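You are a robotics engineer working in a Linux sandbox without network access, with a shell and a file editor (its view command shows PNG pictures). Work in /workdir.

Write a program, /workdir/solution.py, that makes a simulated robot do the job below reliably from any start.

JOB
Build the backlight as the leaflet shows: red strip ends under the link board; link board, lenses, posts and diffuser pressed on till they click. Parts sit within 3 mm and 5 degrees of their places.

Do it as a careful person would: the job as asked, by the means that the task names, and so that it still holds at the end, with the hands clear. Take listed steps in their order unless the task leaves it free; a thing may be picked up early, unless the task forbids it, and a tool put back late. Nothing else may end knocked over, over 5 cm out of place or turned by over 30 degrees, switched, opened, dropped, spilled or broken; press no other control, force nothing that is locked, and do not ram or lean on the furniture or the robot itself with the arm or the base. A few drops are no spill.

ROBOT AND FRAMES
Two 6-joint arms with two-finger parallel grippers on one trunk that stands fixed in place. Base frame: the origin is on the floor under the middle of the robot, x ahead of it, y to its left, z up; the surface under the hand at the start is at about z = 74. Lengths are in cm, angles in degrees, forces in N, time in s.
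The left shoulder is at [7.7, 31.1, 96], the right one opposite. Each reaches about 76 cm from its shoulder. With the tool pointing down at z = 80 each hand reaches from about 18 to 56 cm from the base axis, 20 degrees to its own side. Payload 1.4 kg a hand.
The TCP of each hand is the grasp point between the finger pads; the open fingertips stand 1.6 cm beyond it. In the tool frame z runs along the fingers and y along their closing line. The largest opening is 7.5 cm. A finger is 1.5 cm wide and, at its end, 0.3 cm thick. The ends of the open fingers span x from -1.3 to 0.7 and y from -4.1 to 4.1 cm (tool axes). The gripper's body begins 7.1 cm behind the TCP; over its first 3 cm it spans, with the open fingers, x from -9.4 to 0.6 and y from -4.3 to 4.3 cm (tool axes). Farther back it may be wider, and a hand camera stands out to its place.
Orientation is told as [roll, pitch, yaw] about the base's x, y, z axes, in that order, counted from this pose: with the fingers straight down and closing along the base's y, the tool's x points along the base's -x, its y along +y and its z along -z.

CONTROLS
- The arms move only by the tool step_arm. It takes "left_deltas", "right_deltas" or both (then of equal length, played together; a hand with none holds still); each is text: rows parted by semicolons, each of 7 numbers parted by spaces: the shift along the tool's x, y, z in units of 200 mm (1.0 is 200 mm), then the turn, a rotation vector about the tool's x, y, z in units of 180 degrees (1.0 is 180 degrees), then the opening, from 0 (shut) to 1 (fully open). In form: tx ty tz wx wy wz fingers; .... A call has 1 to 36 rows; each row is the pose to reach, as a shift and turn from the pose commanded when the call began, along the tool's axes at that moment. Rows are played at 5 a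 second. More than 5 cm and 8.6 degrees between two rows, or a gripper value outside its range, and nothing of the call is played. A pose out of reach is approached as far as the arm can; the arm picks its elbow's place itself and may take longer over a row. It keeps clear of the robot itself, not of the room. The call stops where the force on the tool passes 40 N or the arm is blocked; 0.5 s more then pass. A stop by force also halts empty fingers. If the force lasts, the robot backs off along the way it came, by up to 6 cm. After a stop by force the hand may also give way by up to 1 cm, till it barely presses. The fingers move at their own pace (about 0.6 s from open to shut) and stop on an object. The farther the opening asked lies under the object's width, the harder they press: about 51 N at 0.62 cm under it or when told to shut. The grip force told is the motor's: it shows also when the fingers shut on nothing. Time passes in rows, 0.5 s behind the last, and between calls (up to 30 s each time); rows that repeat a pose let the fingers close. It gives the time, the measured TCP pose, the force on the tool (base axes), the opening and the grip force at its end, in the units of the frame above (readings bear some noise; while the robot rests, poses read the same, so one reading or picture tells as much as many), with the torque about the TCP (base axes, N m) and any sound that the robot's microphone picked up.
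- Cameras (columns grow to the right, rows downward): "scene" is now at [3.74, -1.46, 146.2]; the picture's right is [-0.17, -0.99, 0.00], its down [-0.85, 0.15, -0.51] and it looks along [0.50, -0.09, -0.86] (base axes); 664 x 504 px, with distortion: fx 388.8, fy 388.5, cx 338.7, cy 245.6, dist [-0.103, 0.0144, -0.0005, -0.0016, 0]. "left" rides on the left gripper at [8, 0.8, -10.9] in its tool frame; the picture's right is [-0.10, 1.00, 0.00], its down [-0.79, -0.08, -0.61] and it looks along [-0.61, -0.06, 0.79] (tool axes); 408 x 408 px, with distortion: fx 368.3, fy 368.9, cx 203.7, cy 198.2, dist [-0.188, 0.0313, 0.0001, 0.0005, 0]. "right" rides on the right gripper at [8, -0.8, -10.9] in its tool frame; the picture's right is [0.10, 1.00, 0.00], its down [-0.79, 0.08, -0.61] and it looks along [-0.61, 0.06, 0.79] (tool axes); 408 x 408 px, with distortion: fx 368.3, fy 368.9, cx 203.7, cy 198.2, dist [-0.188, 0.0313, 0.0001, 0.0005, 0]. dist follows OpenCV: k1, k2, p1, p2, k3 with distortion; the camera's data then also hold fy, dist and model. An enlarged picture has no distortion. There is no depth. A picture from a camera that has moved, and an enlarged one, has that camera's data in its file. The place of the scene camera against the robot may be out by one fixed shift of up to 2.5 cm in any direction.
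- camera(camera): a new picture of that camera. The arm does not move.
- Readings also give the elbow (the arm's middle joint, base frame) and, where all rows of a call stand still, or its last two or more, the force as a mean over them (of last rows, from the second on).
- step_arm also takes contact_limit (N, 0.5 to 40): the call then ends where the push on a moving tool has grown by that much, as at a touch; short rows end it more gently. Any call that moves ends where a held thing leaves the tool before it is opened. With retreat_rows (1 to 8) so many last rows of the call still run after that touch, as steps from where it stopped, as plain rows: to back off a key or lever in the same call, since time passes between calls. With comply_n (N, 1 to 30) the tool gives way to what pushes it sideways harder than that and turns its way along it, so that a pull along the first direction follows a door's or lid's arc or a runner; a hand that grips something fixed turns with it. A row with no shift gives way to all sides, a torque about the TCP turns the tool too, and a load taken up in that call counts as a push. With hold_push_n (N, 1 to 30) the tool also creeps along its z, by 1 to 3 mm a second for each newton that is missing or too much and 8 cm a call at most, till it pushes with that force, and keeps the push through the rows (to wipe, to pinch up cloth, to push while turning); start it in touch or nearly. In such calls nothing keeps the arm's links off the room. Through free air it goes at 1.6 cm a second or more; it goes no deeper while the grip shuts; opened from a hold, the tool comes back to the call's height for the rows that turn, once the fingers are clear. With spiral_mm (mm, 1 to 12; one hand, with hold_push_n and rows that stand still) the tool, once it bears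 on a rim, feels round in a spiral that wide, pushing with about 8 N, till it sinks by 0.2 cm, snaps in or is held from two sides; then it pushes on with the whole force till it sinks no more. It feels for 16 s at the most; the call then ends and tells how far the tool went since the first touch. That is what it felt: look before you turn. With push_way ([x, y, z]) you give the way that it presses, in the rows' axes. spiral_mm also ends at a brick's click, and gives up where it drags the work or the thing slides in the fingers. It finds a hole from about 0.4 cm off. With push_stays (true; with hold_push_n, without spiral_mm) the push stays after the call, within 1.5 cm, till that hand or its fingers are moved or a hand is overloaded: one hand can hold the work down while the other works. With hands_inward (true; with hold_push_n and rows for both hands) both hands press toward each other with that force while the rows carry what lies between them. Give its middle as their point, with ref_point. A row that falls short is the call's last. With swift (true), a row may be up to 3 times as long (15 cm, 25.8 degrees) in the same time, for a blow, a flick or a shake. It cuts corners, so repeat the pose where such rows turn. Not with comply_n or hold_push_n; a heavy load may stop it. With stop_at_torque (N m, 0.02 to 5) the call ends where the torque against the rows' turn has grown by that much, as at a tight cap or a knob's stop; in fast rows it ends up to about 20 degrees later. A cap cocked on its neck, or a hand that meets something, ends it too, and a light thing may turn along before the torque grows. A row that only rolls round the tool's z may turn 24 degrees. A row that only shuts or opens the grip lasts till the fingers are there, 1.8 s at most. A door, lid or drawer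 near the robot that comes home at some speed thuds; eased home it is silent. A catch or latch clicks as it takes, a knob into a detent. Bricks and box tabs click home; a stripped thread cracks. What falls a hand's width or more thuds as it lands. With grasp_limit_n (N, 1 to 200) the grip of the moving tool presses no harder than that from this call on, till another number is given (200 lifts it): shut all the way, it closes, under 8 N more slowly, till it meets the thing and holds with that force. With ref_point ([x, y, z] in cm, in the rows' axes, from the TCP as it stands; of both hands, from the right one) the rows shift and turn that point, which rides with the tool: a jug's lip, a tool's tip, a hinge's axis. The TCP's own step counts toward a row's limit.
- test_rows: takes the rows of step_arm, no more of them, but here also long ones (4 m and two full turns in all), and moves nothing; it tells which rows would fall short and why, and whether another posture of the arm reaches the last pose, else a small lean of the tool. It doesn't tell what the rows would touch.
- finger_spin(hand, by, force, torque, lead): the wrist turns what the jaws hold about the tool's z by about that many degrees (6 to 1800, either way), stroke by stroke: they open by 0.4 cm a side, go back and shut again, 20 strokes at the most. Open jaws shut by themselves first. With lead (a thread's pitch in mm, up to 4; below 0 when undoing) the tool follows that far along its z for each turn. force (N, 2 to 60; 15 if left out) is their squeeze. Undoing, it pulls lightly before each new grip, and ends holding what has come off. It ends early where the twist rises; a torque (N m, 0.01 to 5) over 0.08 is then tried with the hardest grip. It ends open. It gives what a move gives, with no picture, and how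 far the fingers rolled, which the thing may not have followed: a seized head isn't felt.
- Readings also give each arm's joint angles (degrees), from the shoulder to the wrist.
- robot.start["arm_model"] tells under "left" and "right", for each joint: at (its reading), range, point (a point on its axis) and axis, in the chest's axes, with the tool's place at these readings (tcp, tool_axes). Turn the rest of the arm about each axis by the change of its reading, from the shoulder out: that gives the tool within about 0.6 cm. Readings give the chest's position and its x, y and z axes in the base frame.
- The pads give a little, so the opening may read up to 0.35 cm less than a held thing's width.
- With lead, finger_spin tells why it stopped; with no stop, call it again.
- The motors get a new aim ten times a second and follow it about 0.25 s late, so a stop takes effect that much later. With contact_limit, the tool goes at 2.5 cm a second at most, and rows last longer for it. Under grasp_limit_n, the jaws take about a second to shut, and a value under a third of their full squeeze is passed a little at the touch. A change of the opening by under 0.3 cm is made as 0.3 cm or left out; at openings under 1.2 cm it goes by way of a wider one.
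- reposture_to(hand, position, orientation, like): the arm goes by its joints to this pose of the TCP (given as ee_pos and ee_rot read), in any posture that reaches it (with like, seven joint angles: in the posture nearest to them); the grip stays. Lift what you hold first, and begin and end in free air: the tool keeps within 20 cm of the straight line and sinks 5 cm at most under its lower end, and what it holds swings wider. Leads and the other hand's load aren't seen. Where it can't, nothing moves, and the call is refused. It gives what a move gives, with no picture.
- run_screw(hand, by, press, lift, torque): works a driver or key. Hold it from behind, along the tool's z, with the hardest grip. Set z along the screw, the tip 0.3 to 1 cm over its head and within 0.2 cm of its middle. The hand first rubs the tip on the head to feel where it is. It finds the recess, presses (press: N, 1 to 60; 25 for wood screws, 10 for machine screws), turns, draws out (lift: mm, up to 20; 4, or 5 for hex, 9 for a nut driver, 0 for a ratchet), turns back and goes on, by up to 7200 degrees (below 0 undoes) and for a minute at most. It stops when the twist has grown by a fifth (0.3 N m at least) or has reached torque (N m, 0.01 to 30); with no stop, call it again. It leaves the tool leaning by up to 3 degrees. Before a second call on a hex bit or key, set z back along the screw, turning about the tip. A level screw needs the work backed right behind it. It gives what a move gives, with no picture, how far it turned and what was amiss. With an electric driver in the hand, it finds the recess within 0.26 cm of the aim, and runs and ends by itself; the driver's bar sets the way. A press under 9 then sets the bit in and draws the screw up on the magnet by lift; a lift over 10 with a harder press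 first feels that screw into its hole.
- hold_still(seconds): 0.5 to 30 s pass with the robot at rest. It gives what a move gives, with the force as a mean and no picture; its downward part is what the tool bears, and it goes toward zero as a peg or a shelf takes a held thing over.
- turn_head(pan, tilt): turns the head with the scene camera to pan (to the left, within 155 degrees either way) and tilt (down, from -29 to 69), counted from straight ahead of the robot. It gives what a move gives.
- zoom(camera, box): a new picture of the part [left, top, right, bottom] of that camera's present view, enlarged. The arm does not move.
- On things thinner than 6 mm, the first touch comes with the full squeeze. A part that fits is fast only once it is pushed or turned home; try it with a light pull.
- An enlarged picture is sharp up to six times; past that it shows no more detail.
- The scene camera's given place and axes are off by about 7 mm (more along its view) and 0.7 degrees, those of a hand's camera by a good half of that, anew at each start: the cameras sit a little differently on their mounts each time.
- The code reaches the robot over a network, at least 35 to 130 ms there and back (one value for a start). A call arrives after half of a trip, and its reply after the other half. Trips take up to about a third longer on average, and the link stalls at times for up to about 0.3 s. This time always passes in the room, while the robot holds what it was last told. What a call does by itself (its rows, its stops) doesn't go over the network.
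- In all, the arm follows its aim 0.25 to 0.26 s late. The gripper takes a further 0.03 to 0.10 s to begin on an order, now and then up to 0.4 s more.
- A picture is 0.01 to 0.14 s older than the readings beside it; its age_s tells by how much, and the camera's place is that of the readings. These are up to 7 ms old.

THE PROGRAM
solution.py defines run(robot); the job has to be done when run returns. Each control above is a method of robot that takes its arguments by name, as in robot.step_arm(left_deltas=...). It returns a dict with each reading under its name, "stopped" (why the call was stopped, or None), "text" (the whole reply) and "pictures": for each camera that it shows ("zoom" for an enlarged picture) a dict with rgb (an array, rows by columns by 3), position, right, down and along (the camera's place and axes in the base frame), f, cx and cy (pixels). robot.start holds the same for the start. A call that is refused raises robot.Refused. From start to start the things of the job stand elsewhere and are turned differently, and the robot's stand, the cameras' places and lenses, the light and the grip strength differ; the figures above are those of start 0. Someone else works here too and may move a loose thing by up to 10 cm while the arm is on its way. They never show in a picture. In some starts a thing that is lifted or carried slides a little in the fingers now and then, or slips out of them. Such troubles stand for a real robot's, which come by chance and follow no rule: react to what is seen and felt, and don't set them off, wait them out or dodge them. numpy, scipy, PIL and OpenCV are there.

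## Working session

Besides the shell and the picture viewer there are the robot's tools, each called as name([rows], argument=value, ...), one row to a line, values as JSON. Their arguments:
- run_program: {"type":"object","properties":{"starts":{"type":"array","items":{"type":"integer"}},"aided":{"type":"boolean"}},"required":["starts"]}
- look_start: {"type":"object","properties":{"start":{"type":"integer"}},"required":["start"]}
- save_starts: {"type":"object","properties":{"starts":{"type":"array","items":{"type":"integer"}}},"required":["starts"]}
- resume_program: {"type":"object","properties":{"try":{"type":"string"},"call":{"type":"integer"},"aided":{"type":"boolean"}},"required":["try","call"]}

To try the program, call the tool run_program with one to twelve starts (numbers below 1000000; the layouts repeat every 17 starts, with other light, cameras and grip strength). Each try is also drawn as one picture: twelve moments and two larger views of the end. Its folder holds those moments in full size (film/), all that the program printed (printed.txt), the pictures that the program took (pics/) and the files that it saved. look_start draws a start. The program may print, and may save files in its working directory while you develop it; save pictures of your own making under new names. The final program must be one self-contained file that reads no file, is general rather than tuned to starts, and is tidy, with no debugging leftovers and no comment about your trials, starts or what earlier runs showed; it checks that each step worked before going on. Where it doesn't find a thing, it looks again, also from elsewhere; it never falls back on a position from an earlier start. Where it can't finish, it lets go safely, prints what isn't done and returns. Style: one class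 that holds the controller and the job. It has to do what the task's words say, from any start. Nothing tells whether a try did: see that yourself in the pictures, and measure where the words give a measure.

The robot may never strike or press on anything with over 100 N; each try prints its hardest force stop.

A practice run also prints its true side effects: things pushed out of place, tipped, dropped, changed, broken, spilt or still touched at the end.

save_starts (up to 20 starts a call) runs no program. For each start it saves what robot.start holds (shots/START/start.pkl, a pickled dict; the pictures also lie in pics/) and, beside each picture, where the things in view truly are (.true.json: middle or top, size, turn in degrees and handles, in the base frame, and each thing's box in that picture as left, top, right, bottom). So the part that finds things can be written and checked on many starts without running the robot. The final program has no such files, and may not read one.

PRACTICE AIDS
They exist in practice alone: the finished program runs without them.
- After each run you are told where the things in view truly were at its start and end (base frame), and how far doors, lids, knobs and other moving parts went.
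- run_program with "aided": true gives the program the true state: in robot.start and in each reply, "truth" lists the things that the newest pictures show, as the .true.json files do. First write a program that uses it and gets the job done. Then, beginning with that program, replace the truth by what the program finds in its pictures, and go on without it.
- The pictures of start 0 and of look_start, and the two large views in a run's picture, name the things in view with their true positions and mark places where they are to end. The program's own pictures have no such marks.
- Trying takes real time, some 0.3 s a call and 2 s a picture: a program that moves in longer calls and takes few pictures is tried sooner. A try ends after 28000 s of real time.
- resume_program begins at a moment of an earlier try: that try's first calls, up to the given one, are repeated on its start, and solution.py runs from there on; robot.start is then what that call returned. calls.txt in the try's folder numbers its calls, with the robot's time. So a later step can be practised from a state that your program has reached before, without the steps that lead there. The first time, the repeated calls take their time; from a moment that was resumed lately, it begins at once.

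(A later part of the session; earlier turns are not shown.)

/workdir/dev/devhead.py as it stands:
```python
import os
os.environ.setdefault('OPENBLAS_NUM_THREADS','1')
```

```bash
cd /workdir; ls; ls dev src runs; wc -l src/*; cat dev/mk.sh
```

```text
__pycache__
dev
pics
runs
shots
solution.py
src
start0
dev:
a1.py
a2.py
a3.py
a4.py
a5.py
a6.py
a7.py
a8.py
a9.py
b1.py
b2.py
b3.py
c1.py
c2.py
c3.py
cond.sh
d1.py
d2.py
d3.py
d4.py
d5.py
d6.py
d7.py
d8.py
d9.py
devhead.py
devlib.py
devlib_old.py
e1.py
e2.py
e3.py
e4.py
e5.py
e6.py
e7.py
e8.py
ed.py
fitpar.py
h1.py
h2.py
h3.py
h4.py
j1.py
j2.py
j3.py
k0.py
kin0.py
land.py
lg.sh
lib0.py
lib1.py
m1.py
m2.py
m3.py
m4.py
mk.sh
mock.py
mockall.sh
models.py
mont.py
off.py
par.json
pl1.py
pl2.py
pl3.py
pl4.py
pv.py
q1.py
q10.py
q2.py
q3.py
q4.py
q5.py
q6.py
q7.py
q8.py
q9.py
r1.py
r2.py
rp.py
sh1.py
sh2.py
sh3.py
sl1.py
src_018
story.py
t1.py
t2.py
t3.py
t4.py
t5.py
t6.py
top.py
u1.py
u2.py
u3.py
u4.py
u5.py
u6.py
u7.py
u8.py
u9.py
v0.py
x1.py
xplate.py
xpre.py
xprobe.py

runs:
002_start0
003_start0
004_start0
005_start0
006_start0
007_start1
007_start12
007_start16
007_start2
007_start7
007_start8
008_start1
008_start12
008_start16
008_start7
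008_start8
009_start0
009_start10
009_start13
009_start15
009_start3
009_start5
009_start9
010_start0
010_start13
010_start15
011_start5
012_start0
012_start11
012_start14
012_start2
012_start4
012_start5
012_start6
012_start7
013_start0
013_start13
013_start16
013_start5
013_start7
014_start12
014_start15
014_start5
014_start9
015_start17
015_start18
015_start20
015_start22
015_start26
015_start27
015_start30
015_start33
016_start17
016_start18
016_start20
016_start22
016_start26
016_start27
016_start30
016_start33
017_start0
018_start19
018_start21
018_start23
018_start24
018_start25
018_start28
018_start29
018_start31
018_start32
018_start34
018_start37
018_start50
019_start21
020_start29
021_start29
022_start29
023_start29
024_start29
025_start19

src:
p1_geom.py
p2_models.py
p3_base.py
p4_find.py
p5_plan.py
p6_handle.py
p7_job.py
   498 src/p1_geom.py
   352 src/p2_models.py
   431 src/p3_base.py
   268 src/p4_find.py
   147 src/p5_plan.py
   276 src/p6_handle.py
   138 src/p7_job.py
  2110 total
#!/bin/bash
cd /workdir; cat dev/devhead.py src/p[0-9]*.py dev/devlib.py "${@/#/dev/}" > solution.py; python3 -m py_compile solution.py
```

```bash
cd /workdir; cat src/p4_find.py
```

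```text
    # ------------------------------------------------------------ finding things

    def loose(self, *kinds):
        return [thing for thing in self.things(*kinds) if thing.parent is None]

    def missing(self, kind):
        return COUNT[kind] - len(self.things(kind))

    def heights(self, *but):
        """A map of how high things stand on the table."""
        heights = self.ground.copy()
        for thing in self.things():
            if thing not in but and thing.parent not in self.arms.values():
                stamp(heights, SHAPES[thing.kind], self.where(thing))
        return heights

    def lens_of(self, picture):
        return self.where(picture.camera) @ picture.turned

    def spot(self, plan, pixels, height):
        """The points at a height that pixels of a plan show."""
        camera = self.lens_of(plan)
        rays = np.insert((pixels - plan.centre) / plan.focal, 2, 1, axis=-1) @ camera[:3, :3].T
        return camera[:3, 3] + rays * (height - camera[2, 3]) / rays[..., 2:]

    def table_spots(self, plan):
        return self.spot(plan, np.dstack(np.meshgrid(*map(np.arange, plan.size))), TABLE)

    def covered(self, plan, things, swell=0.0, shapes=()):
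        """The pixels of a plan that some things, or other shapes, cover."""
        mask, view = np.zeros(plan.size[::-1], np.uint8), inverse(self.lens_of(plan))
        for body, where in [*shapes, *((SHAPES[thing.kind], self.where(thing)) for thing in things)]:
            paint(mask, plan, body, view @ where, swell / plan.cell)
        return mask > 0

    def plan_of(self, pictures, camera, low, high, cell):
        plan = from_above(pictures, self.where(camera), low, high, cell)
        plan.camera = camera
        plan.seen &= ~self.covered(plan, (), 0.1, self.robot_shapes(camera))
        return plan

    def rests(self, plan, kind, pixel, anchor, axes, heights):
        """Guesses at a part, turned about like this, whose anchor point shows at a pixel: kind, pose and spread."""
        body, level = SHAPES[kind], TABLE + 0.5
        for _ in range(2):
            start = pose(self.spot(plan, pixel, level) - axes @ anchor, axes)
            level = carry(settle(body, start, heights), anchor)[2]
        poses = []
        for shift in 0.3 * np.array([0 * X, X, -X, Y, -Y]):
            where = settle(body, shifted(start, shift), heights)
            where = shifted(where, self.spot(plan, pixel, carry(where, anchor)[2]) - carry(where, anchor))
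            if all(abs(carry(where, body.corners) - carry(other, body.corners))[:, 2].max() > 0.15 for other in poses):
                poses.append(where)
        reach = np.maximum(abs((body.corners - body.middle) @ axes.T).max(axis=0), 0.9)
        for where in poses:
            flat = np.ptp(body.corners @ (where[2, :3] - axes[2])) < 0.15
            play = (0.03 if level < TABLE + 0.9 else 0.08) if flat else 0.3 if len(poses) > 1 else 0.08
            yield kind, where, np.array([0.3, 0.3, play, *np.degrees([*(0.6 * play / reach[1::-1]), 0.3 / reach.max()])])

    def posit(self, plan, guess):
        """Enters a guess among the things. The pan is never entered twice: it is moved, with all that sits in it."""
        kind, where, spread = guess
        thing = self.pan if kind == "pan" and self.pan else self.new_thing(kind, where, spread)
        self.reattach(thing, None, where, spread)
        self.tie(thing, plan.camera)
        return thing

    def adopt(self, plan, guesses, least, enough=0.9):
        """Matches guesses with a plan, and keeps the best if that much of its outline is found."""
        best = None
        for guess in guesses:
            thing = self.posit(plan, guess)
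            fit = self.compare(plan, thing)
            if thing is not self.pan:
                self.forget(thing)
            merit = fit.share - 0.004 * fit.surprise if fit and fit.count >= 24 else 0
            merit -= 0.14 * (guess[0] == "lens" and abs(guess[1][2, 2]) < 0.5)    # a lens seldom lies on its side
            self.log("guess", guess[0], guess[1][:3, 3], angle(guess[1][:3, 2], Z), merit)
            if merit > least:
                best, least = guess, merit
            if merit > enough:
                break
        if best is None:
            return None
        thing = self.posit(plan, best)
        self.observe(plan, thing, least=0)
        return thing

    def large_guesses(self, plan, kind, pixel, yaw):
        height = PATTERNS[kind][0]
        if kind in ("pan", "mat", "rack"):
            place = self.spot(plan, pixel, TABLE + height) - height * Z
            for turn in (yaw, yaw + 180) if kind == "pan" else (yaw,):
                yield kind, pose(place, spin(turn * Z)), np.array([0.6, 0.6, 0.02, 0.08, 0.08, 2])
            return
        heights = self.heights(*self.loose("lens", "post"))
        for roll in (0, 90, -90, 180) if kind == "board" else (0,):
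            yield from self.rests(plan, kind, pixel, height * Z, spin(yaw * Z) @ spin(roll * Y), heights)

    def find_large(self, plan, kind):
        """Looks for one more thing of a kind by its pattern of colours."""
        known = self.loose(kind) + [seat.thing for seat in self.seats if seat.thing]
        free = plan.seen & (table_top(plan)[1] if kind == "pan" else ~self.covered(plan, known, 0.2))
        masks = {name: mask & free for name, mask in colours(plan.rgb).items()}
        for score, pixel, yaw in pattern_peaks(masks, plan.cell, PATTERNS[kind][1], 4, 6):
            self.log("peak", kind, score)
            if score > 0.2:
                thing = self.adopt(plan, self.large_guesses(plan, kind, pixel, yaw), 0.6, 0.9 + (kind == "pan"))
                if thing:
                    return thing
        return None

    def small_guesses(self, plan, blot, heights):
        """Ways in which a lens or a post may lie at a pale blot, the likeliest first."""
        sizes, ways = np.linalg.eigh(np.cov(blot.T))
        yaw = heading(ways[:, 1] * (1, -1))
        posts = [("post", yaw, 90), ("post", yaw + 180, 90), ("post", 0, 0)]
        lenses = [("lens", 0, 0), ("lens", 0, 180), ("lens", yaw + 90, 90), ("lens", yaw - 90, 90)]
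        for kind, turn, tilt in lenses + posts if sizes[1] < 1.9 * sizes[0] else posts + lenses:
            if self.missing(kind) > -2:
                axes = spin(turn * Z) @ spin(tilt * Y)
                yield from self.rests(plan, kind, blot.mean(axis=0), SHAPES[kind].middle, axes, heights)

    def find_small(self, plan):
        """Looks for lenses and posts among the pale blots of a plan."""
        scale = 1 / plan.cell
        red, _, blue = cv2.split(cv2.GaussianBlur(plan.rgb, (0, 0), 0.08 * scale))
        free = plan.seen & ~self.covered(plan, self.things("diffuser", "board", "lens", "post") + self.loose("strip"), 0.2)
        pale = red - cv2.morphologyEx(red, cv2.MORPH_OPEN, np.ones((int(2.6 * scale) | 1,) * 2, np.uint8)) > 45
        strips = self.covered(plan, self.things("strip"), 0.2) & free
        floor = self.covered(plan, (), 0, [(PAN_MOUTH, self.where(self.pan))]) & free & ~strips
        if floor.any():
            pale[floor] = blue[floor] > 1.13 * np.percentile(blue[floor], 65)
        if strips.any():    # on a white strip a lens stands out by its tint
            tint = (blue / (red + 1))[strips]
            pale[strips] = tint > 1.045 * np.median(tint)
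        sheet = self.covered(plan, self.loose("diffuser")) & plan.seen & (red > 115)
        if sheet.any() and self.oriented and self.missing("lens") + self.missing("post") > 0:
            sheet &= ~self.covered(plan, self.things("lens", "post"), 0.2)
            pale[sheet], free[sheet] = red[sheet] < 0.93 * np.median(red[sheet]), True    # there, by its shade
        pale &= (red > 115) & colours(plan.rgb)["plain"] & free & ~height_at(self.beyond, self.table_spots(plan))
        pale = cv2.morphologyEx(pale.astype(np.uint8), cv2.MORPH_OPEN, disc(0.3 * scale))
        pale = cv2.morphologyEx(pale, cv2.MORPH_CLOSE, disc(scale))
        heights = cv2.morphologyEx(self.heights(*self.things("lens", "post")), cv2.MORPH_OPEN, np.ones((5, 5), np.uint8))
        for _ in range(25):
            _, density, _, peak = cv2.minMaxLoc(cv2.GaussianBlur(pale.astype(np.float32), (0, 0), 0.5 * scale))
            if density < 0.55:
                break
            near = cv2.circle(np.zeros_like(pale), peak, int(2 * scale), 1, -1) & pale
            labels = cv2.connectedComponents(near)[1]
            blot = np.argwhere(labels == labels[peak[::-1]] if labels[peak[::-1]] else near)[:, ::-1]
            self.log("blot", density, len(blot) / scale ** 2)
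            thing = self.adopt(plan, self.small_guesses(plan, blot, heights), 0.66) if len(blot) < 8 * scale ** 2 else None
            pale[self.covered(plan, [thing] if thing else (), 0.2)] = 0
            cv2.circle(pale, peak, int(0.9 * scale), 0, -1)

    def chart(self, plan):
        """Maps the bare table, what lies beyond it, and the tall things behind the parts."""
        blue, table = table_top(plan)
        other = plan.seen & ~blue & ~self.covered(plan, self.things(), 0.5, [(PAN_MOUTH, self.where(self.pan))])
        other = cv2.morphologyEx(other.astype(np.uint8), cv2.MORPH_OPEN, disc(2.5 / plan.cell))
        other = cv2.morphologyEx(other, cv2.MORPH_CLOSE, np.ones((int(4 / plan.cell) | 1,) * 2, np.uint8)) > 0
        spots = self.table_spots(plan)
        tall = other & ((spots[..., 0] > 52) | (spots[..., 1] > 46))
        floor = cv2.dilate(np.uint8(colours(plan.rgb)["light"] & plan.seen & ~table), disc(1 / plan.cell)) > 0
        cells = np.dstack([*(MAP_CORNER[:, None, None] + CELL * np.indices(MAP_SIZE)), np.full(MAP_SIZE, TABLE)])
        pixels = np.clip(project(plan, carry(inverse(self.lens_of(plan)), cells)), 0, plan.size - 1).astype(int)
        self.bare, self.beyond, tall = (mask[pixels[..., 1], pixels[..., 0]]
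                                        for mask in (table & ~other, tall | floor | (spots[..., 0] > FARTHEST), tall))
        self.ground = np.float32(TABLE + 20 * tall)

    def overview(self):
        """A plan of the whole table from the scene camera, with the hands out of the way."""
        self.park_both()
        tiles = [prepare(self.call("zoom", camera="scene", box=tile)["pictures"]["zoom"]) for tile in TILES]
        self.head = self.head or self.new_thing("camera", tiles[0].told, [1.2] * 3 + [0.5] * 3)
        return self.plan_of(tiles, self.head, (14, -78), (84, 66), 0.1)

    def find_pan(self, plan):
        """Makes sure of the pan's place. Tells whether it is new."""
        if self.pan and self.observe(plan, self.pan, (0.05, 0.05, 0, 0, 0, 0.2), least=0.72) is not False:
            return False
        before = self.pan.local if self.pan else None
        pan = self.find_large(plan, "pan")
        if not pan and before is None:
            raise RuntimeError("the pan is not in view")
        if not pan:
            self.posit(plan, ("pan", before, (0.3, 0.3, 0.02, 0.08, 0.08, 1)))
        self.pan = pan or self.pan
        return before is None or norm(twist_to(self.pan.local, before)[:2]) > 0.3

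    def survey(self):
        """Brings the list of things in line with what the scene camera shows. Tells whether the pan has moved."""
        plan = self.overview()
        moved = self.find_pan(plan)
        for thing in self.loose():
            if thing is not self.pan and self.observe(plan, thing, least=0.8) is False:
                self.forget(thing)
        for kind in ("mat", "rack", "diffuser", "strip", "board"):
            while self.missing(kind) and self.find_large(plan, kind):
                pass
        if not self.holder():
            self.chart(plan)
        self.find_small(plan)
        self.up_to_date = True
        return moved

    def viewpoint(self, arm, target, turn):
        """The easiest tool pose, rolled by a turn, from which a hand's camera looks at a point."""
        tools, costs = [], []
        for lean, side, distance in itertools.product(range(-30, 41, 10), (-20, 0, 20), (23, 28, 34)):
            axes = spin(heading(target - shoulder(arm.hand)) * Z) @ spin(-lean * Y) @ spin(side * X) @ spin(turn * Z) @ DOWN
            tools.append(pose(target - axes @ (distance * SIGHT + arm.mount[:3, 3]), axes))
            costs.append(distance / 4 + (angle(axes @ SIGHT, -Z) / 25) ** 2)
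        tools, points = np.array(tools), hand_points(FULL_OPENING)
        costs += self.effort(arm, tools)
        costs[(overreach(shifted(tools, -2 * X), points) > 0) | (clearance(self.ground, tools, points) < 7)] = np.inf
        return tools[costs.argmin()] if np.isfinite(costs.min()) else None

    def rummage(self, arm, picture, target):
        """Looks for parts that are not on the list in a picture of a hand's camera."""
        plan = self.plan_of([picture], arm.camera, target[:2] - 16, target[:2] + 16, 0.07)
        for kind in ("strip", "board"):
            if self.missing(kind):
                self.find_large(plan, kind)
        self.find_small(plan)

    def peer(self, target, turn, thing=None):
        """Looks at a spot with the nearer hand's camera; a thing that is said to lie there is found anew."""
        arm = self.arms["left" if target[1] > 0 else "right"]
        tool = self.viewpoint(arm, target, turn)
        if tool is not None:
            arm.opening = FULL_OPENING
            self.go(arm, tool)
            picture = self.snap(arm)
            if thing:
                self.forget(thing)
            self.take_in(picture)
            self.rummage(arm, picture, target)

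    def search(self, kind):
        """Looks over the table with the hands' cameras for a part that the scene camera does not show."""
        spots = [self.where(self.pan)[:3, 3]]
        spots += [np.array([x, y, TABLE]) for x in (24, 42, 58) for y in (-45, -25, -5, 15, 35)]
        for target, turn in itertools.product(spots, (-70, 70)):
            if not self.loose(kind):
                self.peer(target, turn)

    def calibrate(self, arm):
        """Learns an arm's errors from views of its own fingers and of the pan. Tells whether the pan was seen."""
        seen = 0
        for turn, opening in ((-60, 7.5), (60, 2), (0, 4.5)):
            tool = self.viewpoint(arm, self.where(self.pan)[:3, 3], turn)
            if tool is not None:
                arm.opening = opening
                self.go(arm, tool)
                picture = self.snap(arm)
                for finger in range(2):
                    body, where = self.fingers(arm)[finger]
                    self.observe(picture, arm, body=body, where=where)
                if self.observe(picture, self.pan):
                    seen += 1
                    self.take_in(picture, self.pan)
        return seen > 1

    def log(self, *words):
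        pass
```

```bash
cd /workdir; cat src/p1_geom.py
```

```text
"""Builds the backlight of the leaflet with two soft arms and three cameras.

Lengths are in cm, angles in degrees, forces in N; a pose is a 4 x 4 matrix.
"""
import functools
import itertools
import re
from types import SimpleNamespace as Record

import cv2
import numpy as np
from scipy.optimize import linprog
from scipy.spatial.transform import Rotation

cv2.setNumThreads(1)

# ---------------------------------------------------------------- geometry

X, Y, Z = np.eye(3)
DOWN = np.diag([-1.0, 1.0, -1.0])


def spin(vector):
    """Rotation matrix of a rotation vector in degrees."""
    return cv2.Rodrigues(np.radians(np.asarray(vector, float)))[0]


def spin_of(matrix):
    return Rotation.from_matrix(matrix[:3, :3]).as_rotvec(degrees=True)


def pose(place=(0, 0, 0), axes=np.eye(3)):
    matrix = np.eye(4)
    matrix[:3, :3], matrix[:3, 3] = axes, place
    return matrix


def inverse(matrix):
    return pose(-matrix[:3, 3] @ matrix[:3, :3], matrix[:3, :3].T)


def carry(matrix, points):
    return np.asarray(points, float) @ matrix[:3, :3].T + matrix[:3, 3]


def carry_each(matrices, points):
    return points @ np.swapaxes(matrices[..., :3, :3], -1, -2) + matrices[..., None, :3, 3]


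def nudged(matrix, twist):
    """The pose shifted, and turned about its own origin, along its parent's axes."""
    return pose(matrix[:3, 3] + twist[:3], spin(twist[3:]) @ matrix[:3, :3])


def twist_to(goal, start):
    return np.r_[goal[:3, 3] - start[:3, 3], spin_of(goal @ inverse(start))]


def shifted(matrices, shifts):
    moved = np.array(matrices)
    moved[..., :3, 3] += shifts
    return moved


def norm(vectors):
    return np.linalg.norm(vectors, axis=-1)


def unit(vectors):
    return vectors / (norm(vectors)[..., None] + 1e-12)


def angle(a, b):
    return np.degrees(np.arccos(np.clip(unit(a) @ unit(b), -1, 1)))


def heading(vector):
    return np.degrees(np.arctan2(vector[1], vector[0]))


def swing(a, b):
    """The smallest rotation that takes direction a to direction b."""
    return spin(unit(np.cross(a, b) + 1e-9 * X) * angle(a, b))


def twist_columns(axes, origin, point):
    """Shift of a point and turn, for one degree about each of the axes (rows)."""
    return np.hstack([np.radians(np.cross(axes, point - origin)), axes]).T


# ---------------------------------------------------------------- the arms

SIDE = {"left": -1, "right": 1}
JOINT_LOW = np.array([-148, -88, 17, -88, 2, -118.0])
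JOINT_HIGH = np.array([173, 118, 175, 88, 178, 118.0])
STIFFNESS = np.array([1.3, 1.25, 1.5, 0.2, 0.2, 0.2])      # N m per degree
TRAIL = np.array([[0.16, 0.95, 0.33, 0.35, 0.37, 0.33], [0.18, 0.73, 0.3, 0.28, 0.37, 0.3]])    # of a joint, either way
UPPER_ARM, FOREARM, WRIST, HAND = 26.4, np.array([24.5, 0, 6]), 7.4, np.array([-4.4, 0, -16.63])


def shoulder(hand):
    return np.array([6.0, -30.0 * SIDE[hand], 96.0])


def linkage(hand, joints):
    """A point on each joint's axis, the axes, and the tool's pose."""
    side = SIDE[hand]
    base = spin(side * joints[0] * Z)
    upper = base @ spin(joints[1] * Y)
    fore = upper @ spin((joints[2] - 90) * Y)
    wrist = fore @ spin((joints[3] - 90) * Y)
    tool = wrist @ spin(side * (90 - joints[4]) * X) @ spin(-side * joints[5] * Z)
    points = np.cumsum([shoulder(hand), 2 * base[:, 0], UPPER_ARM * upper[:, 2], fore @ FOREARM,
                        -WRIST * wrist[:, 2], np.zeros(3)], axis=0)
    axes = np.array([side * Z, base[:, 1], base[:, 1], base[:, 1], -side * wrist[:, 0], -side * tool[:, 2]])
    return points, axes, pose(points[-1] + tool @ HAND, tool @ DOWN)


def forward(hand, joints):
    return linkage(hand, joints)[2]


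def solve_joints(hand, tools):
    """Joint angles for one tool pose or many; out of reach the elbow comes out under its limit."""
    side = SIDE[hand]
    axes = tools[..., :3, :3] @ DOWN
    x, y, z = np.moveaxis(tools[..., :3, 3] - axes @ HAND - shoulder(hand), -1, 0)
    azimuth = np.arctan2(y, x)
    cos, sin = np.cos(azimuth)[..., None], np.sin(azimuth)[..., None]
    ahead = cos * axes[..., 0, :] + sin * axes[..., 1, :]
    across = cos * axes[..., 1, :] - sin * axes[..., 0, :]
    pitch = np.arctan2(ahead[..., 2], axes[..., 2, 2])
    lean = -np.arcsin(np.clip(across[..., 2], -1, 1))
    roll = np.arctan2(across[..., 0], across[..., 1])
    out, up = np.hypot(x, y) - 2 + WRIST * np.sin(pitch), z + WRIST * np.cos(pitch)
    fore = norm(FOREARM)
    bend = np.arccos(np.clip((out ** 2 + up ** 2 - UPPER_ARM ** 2 - fore ** 2) / (2 * UPPER_ARM * fore), -1, 1))
    second = np.arctan2(out, up) - np.arctan2(fore * np.sin(bend), UPPER_ARM + fore * np.cos(bend))
    third = bend + np.arctan2(FOREARM[2], FOREARM[0])
    return np.degrees(np.stack([side * azimuth, second, third, pitch + np.pi - second - third,
                                np.pi / 2 - side * lean, -side * roll], axis=-1))


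def joint_margin(joints):
    return np.minimum(joints - JOINT_LOW, JOINT_HIGH - joints).min(axis=-1)


def weight_torques(hand, joints):
    """Rough torque of the arm's own weight about each joint, in N m."""
    points, axes, tool = linkage(hand, joints)
    middles = [*(points[1:4] + points[2:5]) / 2, tool[:3, 3] - 11 * tool[:3, 2]]
    torques = np.zeros(6)
    for middle, mass, joints_above in zip(middles, (1.5, 1.0, 0.4, 0.8), (2, 3, 4, 6)):
        arms = np.cross(middle - points[:joints_above], -Z)
        torques[:joints_above] += 0.0981 * mass * (arms * axes[:joints_above]).sum(axis=1)
    return torques


def bends(hand, joints, force):
    """How far the soft joints must aim past their places for the fingertips to press down with a force."""
    points, axes, tool = linkage(hand, joints)
    angles = -force * np.degrees(twist_columns(axes, points, carry(tool, 1.3 * Z))[2]) / 100 / STIFFNESS
    return angles + np.clip(angles, -TRAIL[0], TRAIL[1])


# ---------------------------------------------------------------- shapes

# How the logarithm of red, green and blue grows outward across a solid's outline.
ANY, DARK, BLACK, LIGHT = (0, 0, 0), (0.58, 0.58, 0.58), (-0.1, 0.4, 0.9), (-0.9, -0.4, 0)
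YELLOW, RED, GREEN, BEIGE = (-0.5, -0.3, 0.8), (-0.8, 0.5, 0.3), (0.6, -1.0, 0.35), (-0.8, 0, 0.6)


def solid(lower, upper, shade=None, creases=0.0, shortest=0.0, step=0.3):
    """A convex body between two rings of corners, with sample points on its edges.

    Without a shade it only hides what lies behind it. Creases is how much its inner edges count.
    """
    lower, upper = np.array(lower, float), np.array(upper, float)
    count = len(lower)
    middle = (lower.mean(axis=0) + upper.mean(axis=0)) / 2
    next_lower, next_upper = np.roll(lower, -1, axis=0), np.roll(upper, -1, axis=0)
    normals = unit(np.vstack([np.cross(next_upper - lower, upper - next_lower)]
                             + [np.cross(ring[1] - ring[0], ring[2] - ring[1]) for ring in (lower, upper)]))
    anchors = np.vstack([lower, lower[0], upper[0]])
    normals *= np.sign(((anchors - middle) * normals).sum(axis=1))[:, None]
    rows = []
    for i in range(count if shade else 0):
        for a, b, face, sharp in ((lower[i], next_lower[i], count, creases),
                                  (upper[i], next_upper[i], count + 1, creases),
                                  (lower[i], upper[i], (i - 1) % count, creases * (count == 4))):
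            length = norm(b - a)
            pieces = int(length / step + 0.987) if length > shortest else 0
            for k in range(pieces):
                rows.append([*(a + (b - a) * (k + 0.5) / pieces), *((b - a) / length),
                             *normals[i], *normals[face], *shade, sharp])
    corners = np.vstack([lower, upper])
    return Record(edges=np.array(rows).reshape(-1, 16), normals=normals, offsets=(corners @ normals.T).max(axis=0),
                  corners=corners, middle=middle, radius=norm(corners - middle).max())


def box(xs, ys, zs, *style, **options):
    rings = [[(xs[i], ys[j], z) for i, j in ((0, 0), (1, 0), (1, 1), (0, 1))] for z in zs]
    return solid(*rings, *style, **options)


def cone(x, y, zs, radii, *style, sides=14, **options):
    turns = np.arange(sides) * 2 * np.pi / sides
    rings = [np.c_[x + r * np.cos(turns), y + r * np.sin(turns), np.full(sides, z)] for z, r in zip(zs, radii)]
    return solid(*rings, *style, **options)


def peg(x, y, zs, radii, shade):
    """A cylinder with a tapering tip."""
    stem, tip = cone(x, y, zs[:2], radii[:1] * 2, shade), cone(x, y, zs[1:], radii, shade)
    tip.edges = tip.edges[tip.edges[:, 2] > zs[1] + 0.01]
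    return [stem, tip]


def span(middle, half):
    return middle - half, middle + half


def shape(solids):
    """Solids taken together: their edges and corners, points all over them, their middle and their reach."""
    edges, corners = np.vstack([s.edges for s in solids]), np.vstack([s.corners for s in solids])
    points = np.vstack([corners, edges[:, :3], edges[::3, :3] * (0.5, 0.5, 1)])
    return Record(solids=solids, edges=edges, corners=corners, points=points, middle=corners.mean(axis=0),
                  radius=norm(corners).max())


def hidden_by(body, eye, points):
    """Which points the solids of a shape hide from the eye (all in the shape's frame)."""
    sights = eye - points
    lengths = norm(sights)
    sights = sights / lengths[:, None]
    hidden = np.zeros(len(points), bool)
    for piece in body.solids:
        near = np.flatnonzero(norm(np.cross(piece.middle - points, sights)) < piece.radius)
        if not len(near):
            continue
        room = piece.offsets - 0.012 - points[near] @ piece.normals.T
        rate = sights[near] @ piece.normals.T
        rate[abs(rate) < 1e-9] = 1e-9
        enter = np.where(rate < 0, room / rate, 0).max(axis=1)
        leave = np.where(rate > 0, room / rate, lengths[near, None]).min(axis=1)
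        hidden[near] |= leave > np.maximum(enter, 0)
    return hidden


# ---------------------------------------------------------------- pictures

BLOOM = 0.2    # pixels by which a bright area spreads into a dark one


def prepare(picture):
    """A picture with its lens data, and the logarithm of its colours for finding edges."""
    axes = np.array([picture["right"], picture["down"], picture["along"]], float).T
    u, _, v = np.linalg.svd(axes)
    rgb = np.asarray(picture["rgb"], np.float32)
    smooth = cv2.GaussianBlur(rgb, (0, 0), 0.6) + 40
    seen = np.pad(np.ones(np.array(rgb.shape[:2]) - 8, bool), 4)
    return Record(rgb=rgb, smooth=smooth, tone=np.log(smooth), seen=seen, told=pose(picture["position"], u @ v),
                  focal=np.array([picture["f"], picture.get("fy", picture["f"])]),
                  centre=np.array([picture["cx"], picture["cy"]]), size=np.array(rgb.shape[1::-1]),
                  dist=np.array(picture.get("dist", np.zeros(5)), float))


def project(picture, points):
    """Pixels of points given in the camera's frame."""
    limit = 1.2 if picture.dist.any() else 8
    flat = np.clip(points[..., :2] / np.maximum(points[..., 2:], 0.1), -limit, limit)
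    x, y = flat[..., 0], flat[..., 1]
    k1, k2, p1, p2, _ = picture.dist
    r2 = x * x + y * y
    gain = 1 + k1 * r2 + k2 * r2 * r2
    bent = np.stack([x * gain + 2 * p1 * x * y + p2 * (r2 + 2 * x * x),
                     y * gain + p1 * (r2 + 2 * y * y) + 2 * p2 * x * y], axis=-1)
    return bent * picture.focal + picture.centre


def inside(picture, pixels):
    columns, rows = np.moveaxis(np.clip(pixels, 0, picture.size - 1).astype(int), -1, 0)
    return picture.seen[rows, columns]


def paint(mask, picture, body, where, swell=0):
    """Marks the pixels that a shape covers; where is its pose in the camera's frame."""
    for piece in body.solids:
        corners = carry(where, piece.corners)
        hull = cv2.convexHull(np.rint(project(picture, corners)).astype(np.int32))
        if corners[:, 2].max() > 0:
            cv2.fillConvexPoly(mask, hull, 1)
            cv2.polylines(mask, [hull], True, 1, 2 * int(swell) + 1)
    return mask


def disc(diameter):
    return cv2.getStructuringElement(cv2.MORPH_ELLIPSE, (int(diameter) | 1,) * 2)


def sample(image, pixels):
    return cv2.remap(image, pixels.astype(np.float32), None, cv2.INTER_LINEAR, borderMode=cv2.BORDER_REPLICATE)


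def outline(picture, camera, body, where, screens):
    """The visible edge points of a shape: pixels, outward normals, shades, and their motion per twist."""
    eye = carry(inverse(where), camera[:3, 3])
    edges = body.edges
    sight = unit(eye - edges[:, :3])
    first, second = (sight * edges[:, 6:9]).sum(axis=1), (sight * edges[:, 9:12]).sum(axis=1)
    rim = (first > 0) != (second > 0)
    index = np.flatnonzero(rim | ((np.minimum(first, second) > 0.2) & (edges[:, 15] > 0)))
    view = inverse(camera)
    index = index[inside(picture, project(picture, carry(view @ where, edges[index, :3])))]
    for screen, place in [(body, where), *screens]:
        back = inverse(place)
        index = index[~hidden_by(screen, carry(back, camera[:3, 3]), carry(back @ where, edges[index, :3]))]
    edges, rim = edges[index], rim[index]
    points = carry(where, edges[:, :3])
    pixels = project(picture, carry(view, points))
    slope = np.stack([project(picture, carry(view, points + 0.01 * axis)) - pixels for axis in (X, Y, Z)], -1) * 100
    tangent = unit(np.einsum("nij,nj->ni", slope, edges[:, 3:6] @ where[:3, :3].T))
    normal = tangent[:, ::-1] * (1, -1)
    outward = np.einsum("nij,nj->ni", slope, (edges[:, 6:9] + edges[:, 9:12]) @ where[:3, :3].T)
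    normal *= np.where((normal * outward).sum(axis=1) < 0, -1, 1)[:, None]
    turning = np.radians(np.cross((points - where[:3, 3])[:, None], slope))
    return Record(index=index, pixels=pixels, normal=normal, shade=edges[:, 12:15] * rim[:, None],
                  weight=np.maximum(rim, edges[:, 15]), motion=np.concatenate([slope, turning], axis=2))


def rough_match(picture, line, spread):
    """Best twist on a lattice over the likely ones, and the spread that the lattice leaves."""
    pick = np.unique(np.linspace(0, len(line.pixels) - 1, 140).astype(int))
    pixels, normal, shade, motion = line.pixels[pick], line.normal[pick], line.shade[pick], line.motion[pick]
    root = np.linalg.cholesky(spread + 1e-10 * np.eye(6))
    power, ways = np.linalg.eigh(root.T @ np.einsum("nij,nik->jk", motion, motion) @ root / len(pick))
    reach, ways = np.sqrt(np.maximum(power, 1e-9)), root @ ways
    step = 1.5
    while np.prod(2 * (3 * reach / step + 0.3).astype(int) + 1.0) > 14000:
        step *= 1.15
    counts = (3 * reach / step + 0.3).astype(int)
    lattice = np.stack(np.meshgrid(*[np.arange(-n, n + 1) * step / r for n, r in zip(counts, reach)]), -1).reshape(-1, 6)
    lattice = lattice[norm(lattice) < 3.3]
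    twists = lattice @ ways.T
    spots = pixels.astype(np.float32) + (twists @ motion.reshape(-1, 6).T).astype(np.float32).reshape(len(twists), -1, 2)
    cell = max(1.0, 0.6 * step)
    low = np.clip(spots.min(axis=(0, 1)), 0, picture.size - 2) - cell
    cells = ((np.clip(spots.max(axis=(0, 1)), 1, picture.size) - low) / cell).astype(int) + 3
    cell, cells = (cell, cells) if cells.prod() < 20000 else (2 * cell, cells // 2 + 2)
    grid = low + cell * np.stack(np.meshgrid(np.arange(cells[0]), np.arange(cells[1])), -1)
    (left, top), (right, bottom) = np.maximum(low - 2 * step, 0).astype(int), (grid[-1, -1] + 2 * step).astype(int)
    smooth = sample(cv2.GaussianBlur(picture.tone[top:bottom, left:right], (0, 0), 0.5 * step), grid - (left, top))
    down, right = (g.reshape(-1, 3) * max(step, 2.5) / cell for g in np.gradient(smooth, axis=(0, 1)))
    nx, ny = normal.astype(np.float32).T[:, :, None]
    signed = np.hstack([shade * nx, shade * ny]).astype(np.float32) @ np.hstack([right, down]).T
    tensor = np.stack([right * right, 2 * right * down, down * down]).sum(axis=2)
    response = np.where(shade.any(axis=1)[:, None], signed, np.sqrt(abs(np.hstack([nx * nx, nx * ny, ny * ny]) @ tensor)))
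    response = np.clip(response, -0.05, None)
    response /= abs(response) + 0.15
    response[:, ~inside(picture, grid).ravel()] = 0.1
    at = np.clip((spots - low.astype(np.float32)) / cell + 0.5, 0, cells - 1).astype(np.int32)
    score = response[np.arange(len(pick)), at[..., 1] * cells[0] + at[..., 0]].mean(axis=1)
    best = np.argmax(score - 0.004 * (lattice ** 2).sum(axis=1))
    return twists[best], (ways * np.minimum(1, 0.55 * step / reach) ** 2) @ ways.T, step


def edge_offsets(picture, line, width):
    """How far outward of each outline point its edge lies, how clear it is, and whether its inner side is the brighter."""
    steps = np.arange(-5, 5.1, 0.5)
    profile = sample(picture.smooth, line.pixels[:, None] + steps[:, None] * line.normal[:, None])
    profile /= profile.mean(axis=1, keepdims=True)
    change, steps = profile[:, 2:] - profile[:, :-2], steps[1:-1]
    response = np.where(line.shade.any(axis=1)[:, None], (change * line.shade[:, None]).sum(axis=2), norm(change))
    before, middle, after = response[:, :-2], response[:, 1:-1], response[:, 2:]
    merit = np.where((middle >= before) & (middle > after), np.sqrt(np.maximum(middle, 0)), 0)
    merit *= np.exp(-0.5 * (steps[1:-1] / width) ** 2)
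    at = np.arange(len(merit)), merit.argmax(axis=1)
    bend = np.minimum(before[at] + after[at] - 2 * middle[at], -1e-6)
    offsets = steps[1:-1][at[1]] + 0.5 * np.clip(0.5 * (before[at] - after[at]) / bend, -0.5, 0.5)
    inner, outer = (profile[at[0], np.clip(at[1] + 2 + side, 0, profile.shape[1] - 1)].mean(axis=1) for side in (-4, 4))
    polarity = np.tanh(3 * np.log(inner / outer))
    return offsets - BLOOM * polarity, np.clip((middle[at] - 0.012) / 0.04, 0, 1) * (merit[at] > 0), polarity


def match(picture, camera, body, where, spread, screens=()):
    """Lays a shape on the edges in a picture, starting from a pose with a given spread.

    Gives the twist to the best pose, the information that the picture holds
    about it, and the share of the outline that found an edge.
    """
    twist, left = np.zeros(6), spread
    for _ in range(4):
        line = outline(picture, camera, body, nudged(where, twist), screens)
        if len(line.pixels) < 8:
            return None
        change, left, step = rough_match(picture, line, left)
        twist = twist + change
        if step < 1.6:
            break
    prior = np.linalg.inv(spread + 1e-10 * np.eye(6))
    for width in (2.5, 1.8, 1.3, 1.0):
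        line = outline(picture, camera, body, nudged(where, twist), screens)
        if len(line.pixels) < 8:
            return None
        offsets, clear, polarity = edge_offsets(picture, line, width)
        # The seventh unknown is how much more than usual bright areas swell in this picture.
        rows = np.c_[np.einsum("ni,nij->nj", line.normal, line.motion), polarity]
        misses = offsets
        for _ in range(3):
            weights = clear / (1 + (misses / (0.5 * width)) ** 2) * min(2.0, 200 / len(rows))
            normal_matrix, pull = rows.T @ (rows * weights[:, None]), rows.T @ (weights * offsets)
            normal_matrix[6, 6] += 1 / 0.15 ** 2
            change = np.linalg.solve(normal_matrix + np.pad(prior, (0, 1)), pull - np.r_[prior @ twist, 0])
            misses = offsets - rows @ change
        twist = twist + change[:6]
    information = normal_matrix[:6, :6] - np.outer(normal_matrix[6, :6], normal_matrix[6, :6]) / normal_matrix[6, 6]
    tolerance = np.clip(0.035 * picture.focal[0] / norm(where[:3, 3] - camera[:3, 3]), 1, 1.8)
    found = clear * (abs(misses) < tolerance) * (abs(offsets) < tolerance + 0.8)
    return Record(twist=twist, information=information, pull=(information + prior) @ twist, count=len(found),
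                  share=np.average(found, weights=line.weight), surprise=twist @ prior @ twist, found=found, line=line)


def balanced(picture):
    """A picture's colours, scaled so that the blue table always looks the same."""
    red, green, blue = picture.rgb[::4, ::4].reshape(-1, 3).T
    table = (blue > 1.22 * green) & (green > 1.3 * red) & (blue > 70)
    if table.mean() < 0.04:
        return picture.rgb
    colour = np.median([red[table], green[table], blue[table]], axis=1)
    return picture.rgb * np.float32(110 / colour[1] * ((0.64, 1, 1.39) / (colour / colour[1])) ** 0.6)


def from_above(pictures, camera, low, high, cell):
    """Pictures of one camera, redrawn as if it looked straight down: a plan of the table between two corners."""
    axes = np.diag([1.0, -1.0, -1.0])
    size = np.ceil((np.array(high) - low) / cell).astype(int)
    spots = np.dstack(np.broadcast_arrays(low[0] + cell * np.arange(size[0]), high[1] - cell * np.arange(size[1])[:, None], TABLE))
    rays = carry(inverse(camera), spots[::4, ::4])
    knots = np.dstack(np.meshgrid(np.arange(size[0]), np.arange(size[1]))) / 4
    rgb, total = np.zeros((*size[::-1], 3), np.float32), np.zeros(size[::-1], np.float32)
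    for picture in pictures:
        pixels = sample(project(picture, rays).astype(np.float32), knots)
        weight = np.clip(np.minimum(pixels, picture.size - 1 - pixels).min(axis=-1), 0, 30).astype(np.float32)
        weight[-4:] = weight[:, -4:] = 0
        rgb += sample(balanced(picture), pixels) * weight[..., None]
        total += weight
    x, y, z = camera[:3, 3]
    plan = prepare({"rgb": rgb / np.maximum(total, 1e-6)[..., None], "position": (x, y, z), "right": X, "down": -Y,
                    "along": -Z, "f": (z - TABLE) / cell, "cx": (x - low[0]) / cell, "cy": (high[1] - y) / cell})
    plan.turned, plan.cell = pose(axes=camera[:3, :3].T @ axes), cell
    plan.seen &= total > 5
    return plan


def colours(rgb):
    """Masks of the colours that tell the things apart, in a balanced picture."""
    red, green, blue = np.moveaxis(cv2.GaussianBlur(rgb, (0, 0), 0.8) + 1, -1, 0)
    warm, cool = red / green, blue / green
    plain = (abs(warm - 0.95) < 0.2) & (abs(cool - 1.04) < 0.13)
    return {"blue": (cool > 1.24) & (warm < 0.8), "plain": plain, "light": (red > 70) & (cool < 1.19),
            "white": plain & (green > 180), "dark": (green > 8) & (green < 90) & (cool < 1.2) & (abs(warm - 1) < 0.25),
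            "red": warm > 2, "green": (warm < 0.75) & (cool < 0.9), "wood": (warm > 1.04) & (warm < 1.5) & (cool < 0.8)}


def table_top(plan):
    """The pixels of a plan that show bare table, and those within the table's outline."""
    blue = cv2.morphologyEx(np.uint8(colours(plan.rgb)["blue"] & plan.seen), cv2.MORPH_OPEN, disc(9))
    rims = cv2.findContours(blue, cv2.RETR_EXTERNAL, cv2.CHAIN_APPROX_SIMPLE)[0]
    rims = [rim for rim in rims if cv2.contourArea(rim) * plan.cell ** 2 > 300]
    if not rims:
        raise RuntimeError("the table is not in view")
    return blue > 0, cv2.fillConvexPoly(np.zeros_like(blue), cv2.convexHull(np.vstack(rims)), 1) > 0


def pattern_peaks(masks, cell, pattern, step, count):
    """The best places of a pattern of coloured rectangles in a plan: score, pixel and yaw."""
    reach = max(np.hypot(max(map(abs, xs)), max(map(abs, ys))) for _, boxes in pattern for xs, ys in boxes) + 1.5
    coarse = max(1, round(reach / 40 / cell))
    half = int(reach / cell / coarse)
    xs, ys = np.meshgrid(*[np.arange(-half, half + 1) * cell * coarse] * 2)
    layers = [cv2.blur(masks[colour].astype(np.float32), (coarse, coarse), anchor=(0, 0))[::coarse, ::coarse]
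              for colour, _ in pattern]
    best, yaws = np.full(layers[0].shape, -1, np.float32), np.zeros(layers[0].shape)
    for yaw in np.arange(0, 360 if pattern[-1][0] == "red" else 180, step):
        along, across, _ = np.moveaxis(np.dstack([xs, -ys, 0 * xs]) @ spin(yaw * Z), -1, 0)
        score = 0
        for layer, (_, boxes) in zip(layers, pattern):
            out = np.min([np.maximum(np.maximum(a - along, along - b), np.maximum(c - across, across - d))
                          for (a, b), (c, d) in boxes], axis=0)
            core, ring = np.clip(0.5 - out / cell / coarse, 0, 1), (out > 0.5) & (out < 1.5)
            score = score + cv2.filter2D(layer, -1, np.float32(core / core.sum() - 0.8 * ring / ring.sum()) / len(pattern),
                                         borderType=cv2.BORDER_CONSTANT)
        yaws[score > best] = yaw
        best = np.maximum(best, score)
    for _ in range(count):
        _, score, _, spot = cv2.minMaxLoc(best)
        yield score, (np.array(spot) + 0.5) * coarse - 0.5, yaws[spot[::-1]]
        cv2.circle(best, spot, int(max(2.5, 0.3 * reach) / cell / coarse), -1, -1)
```

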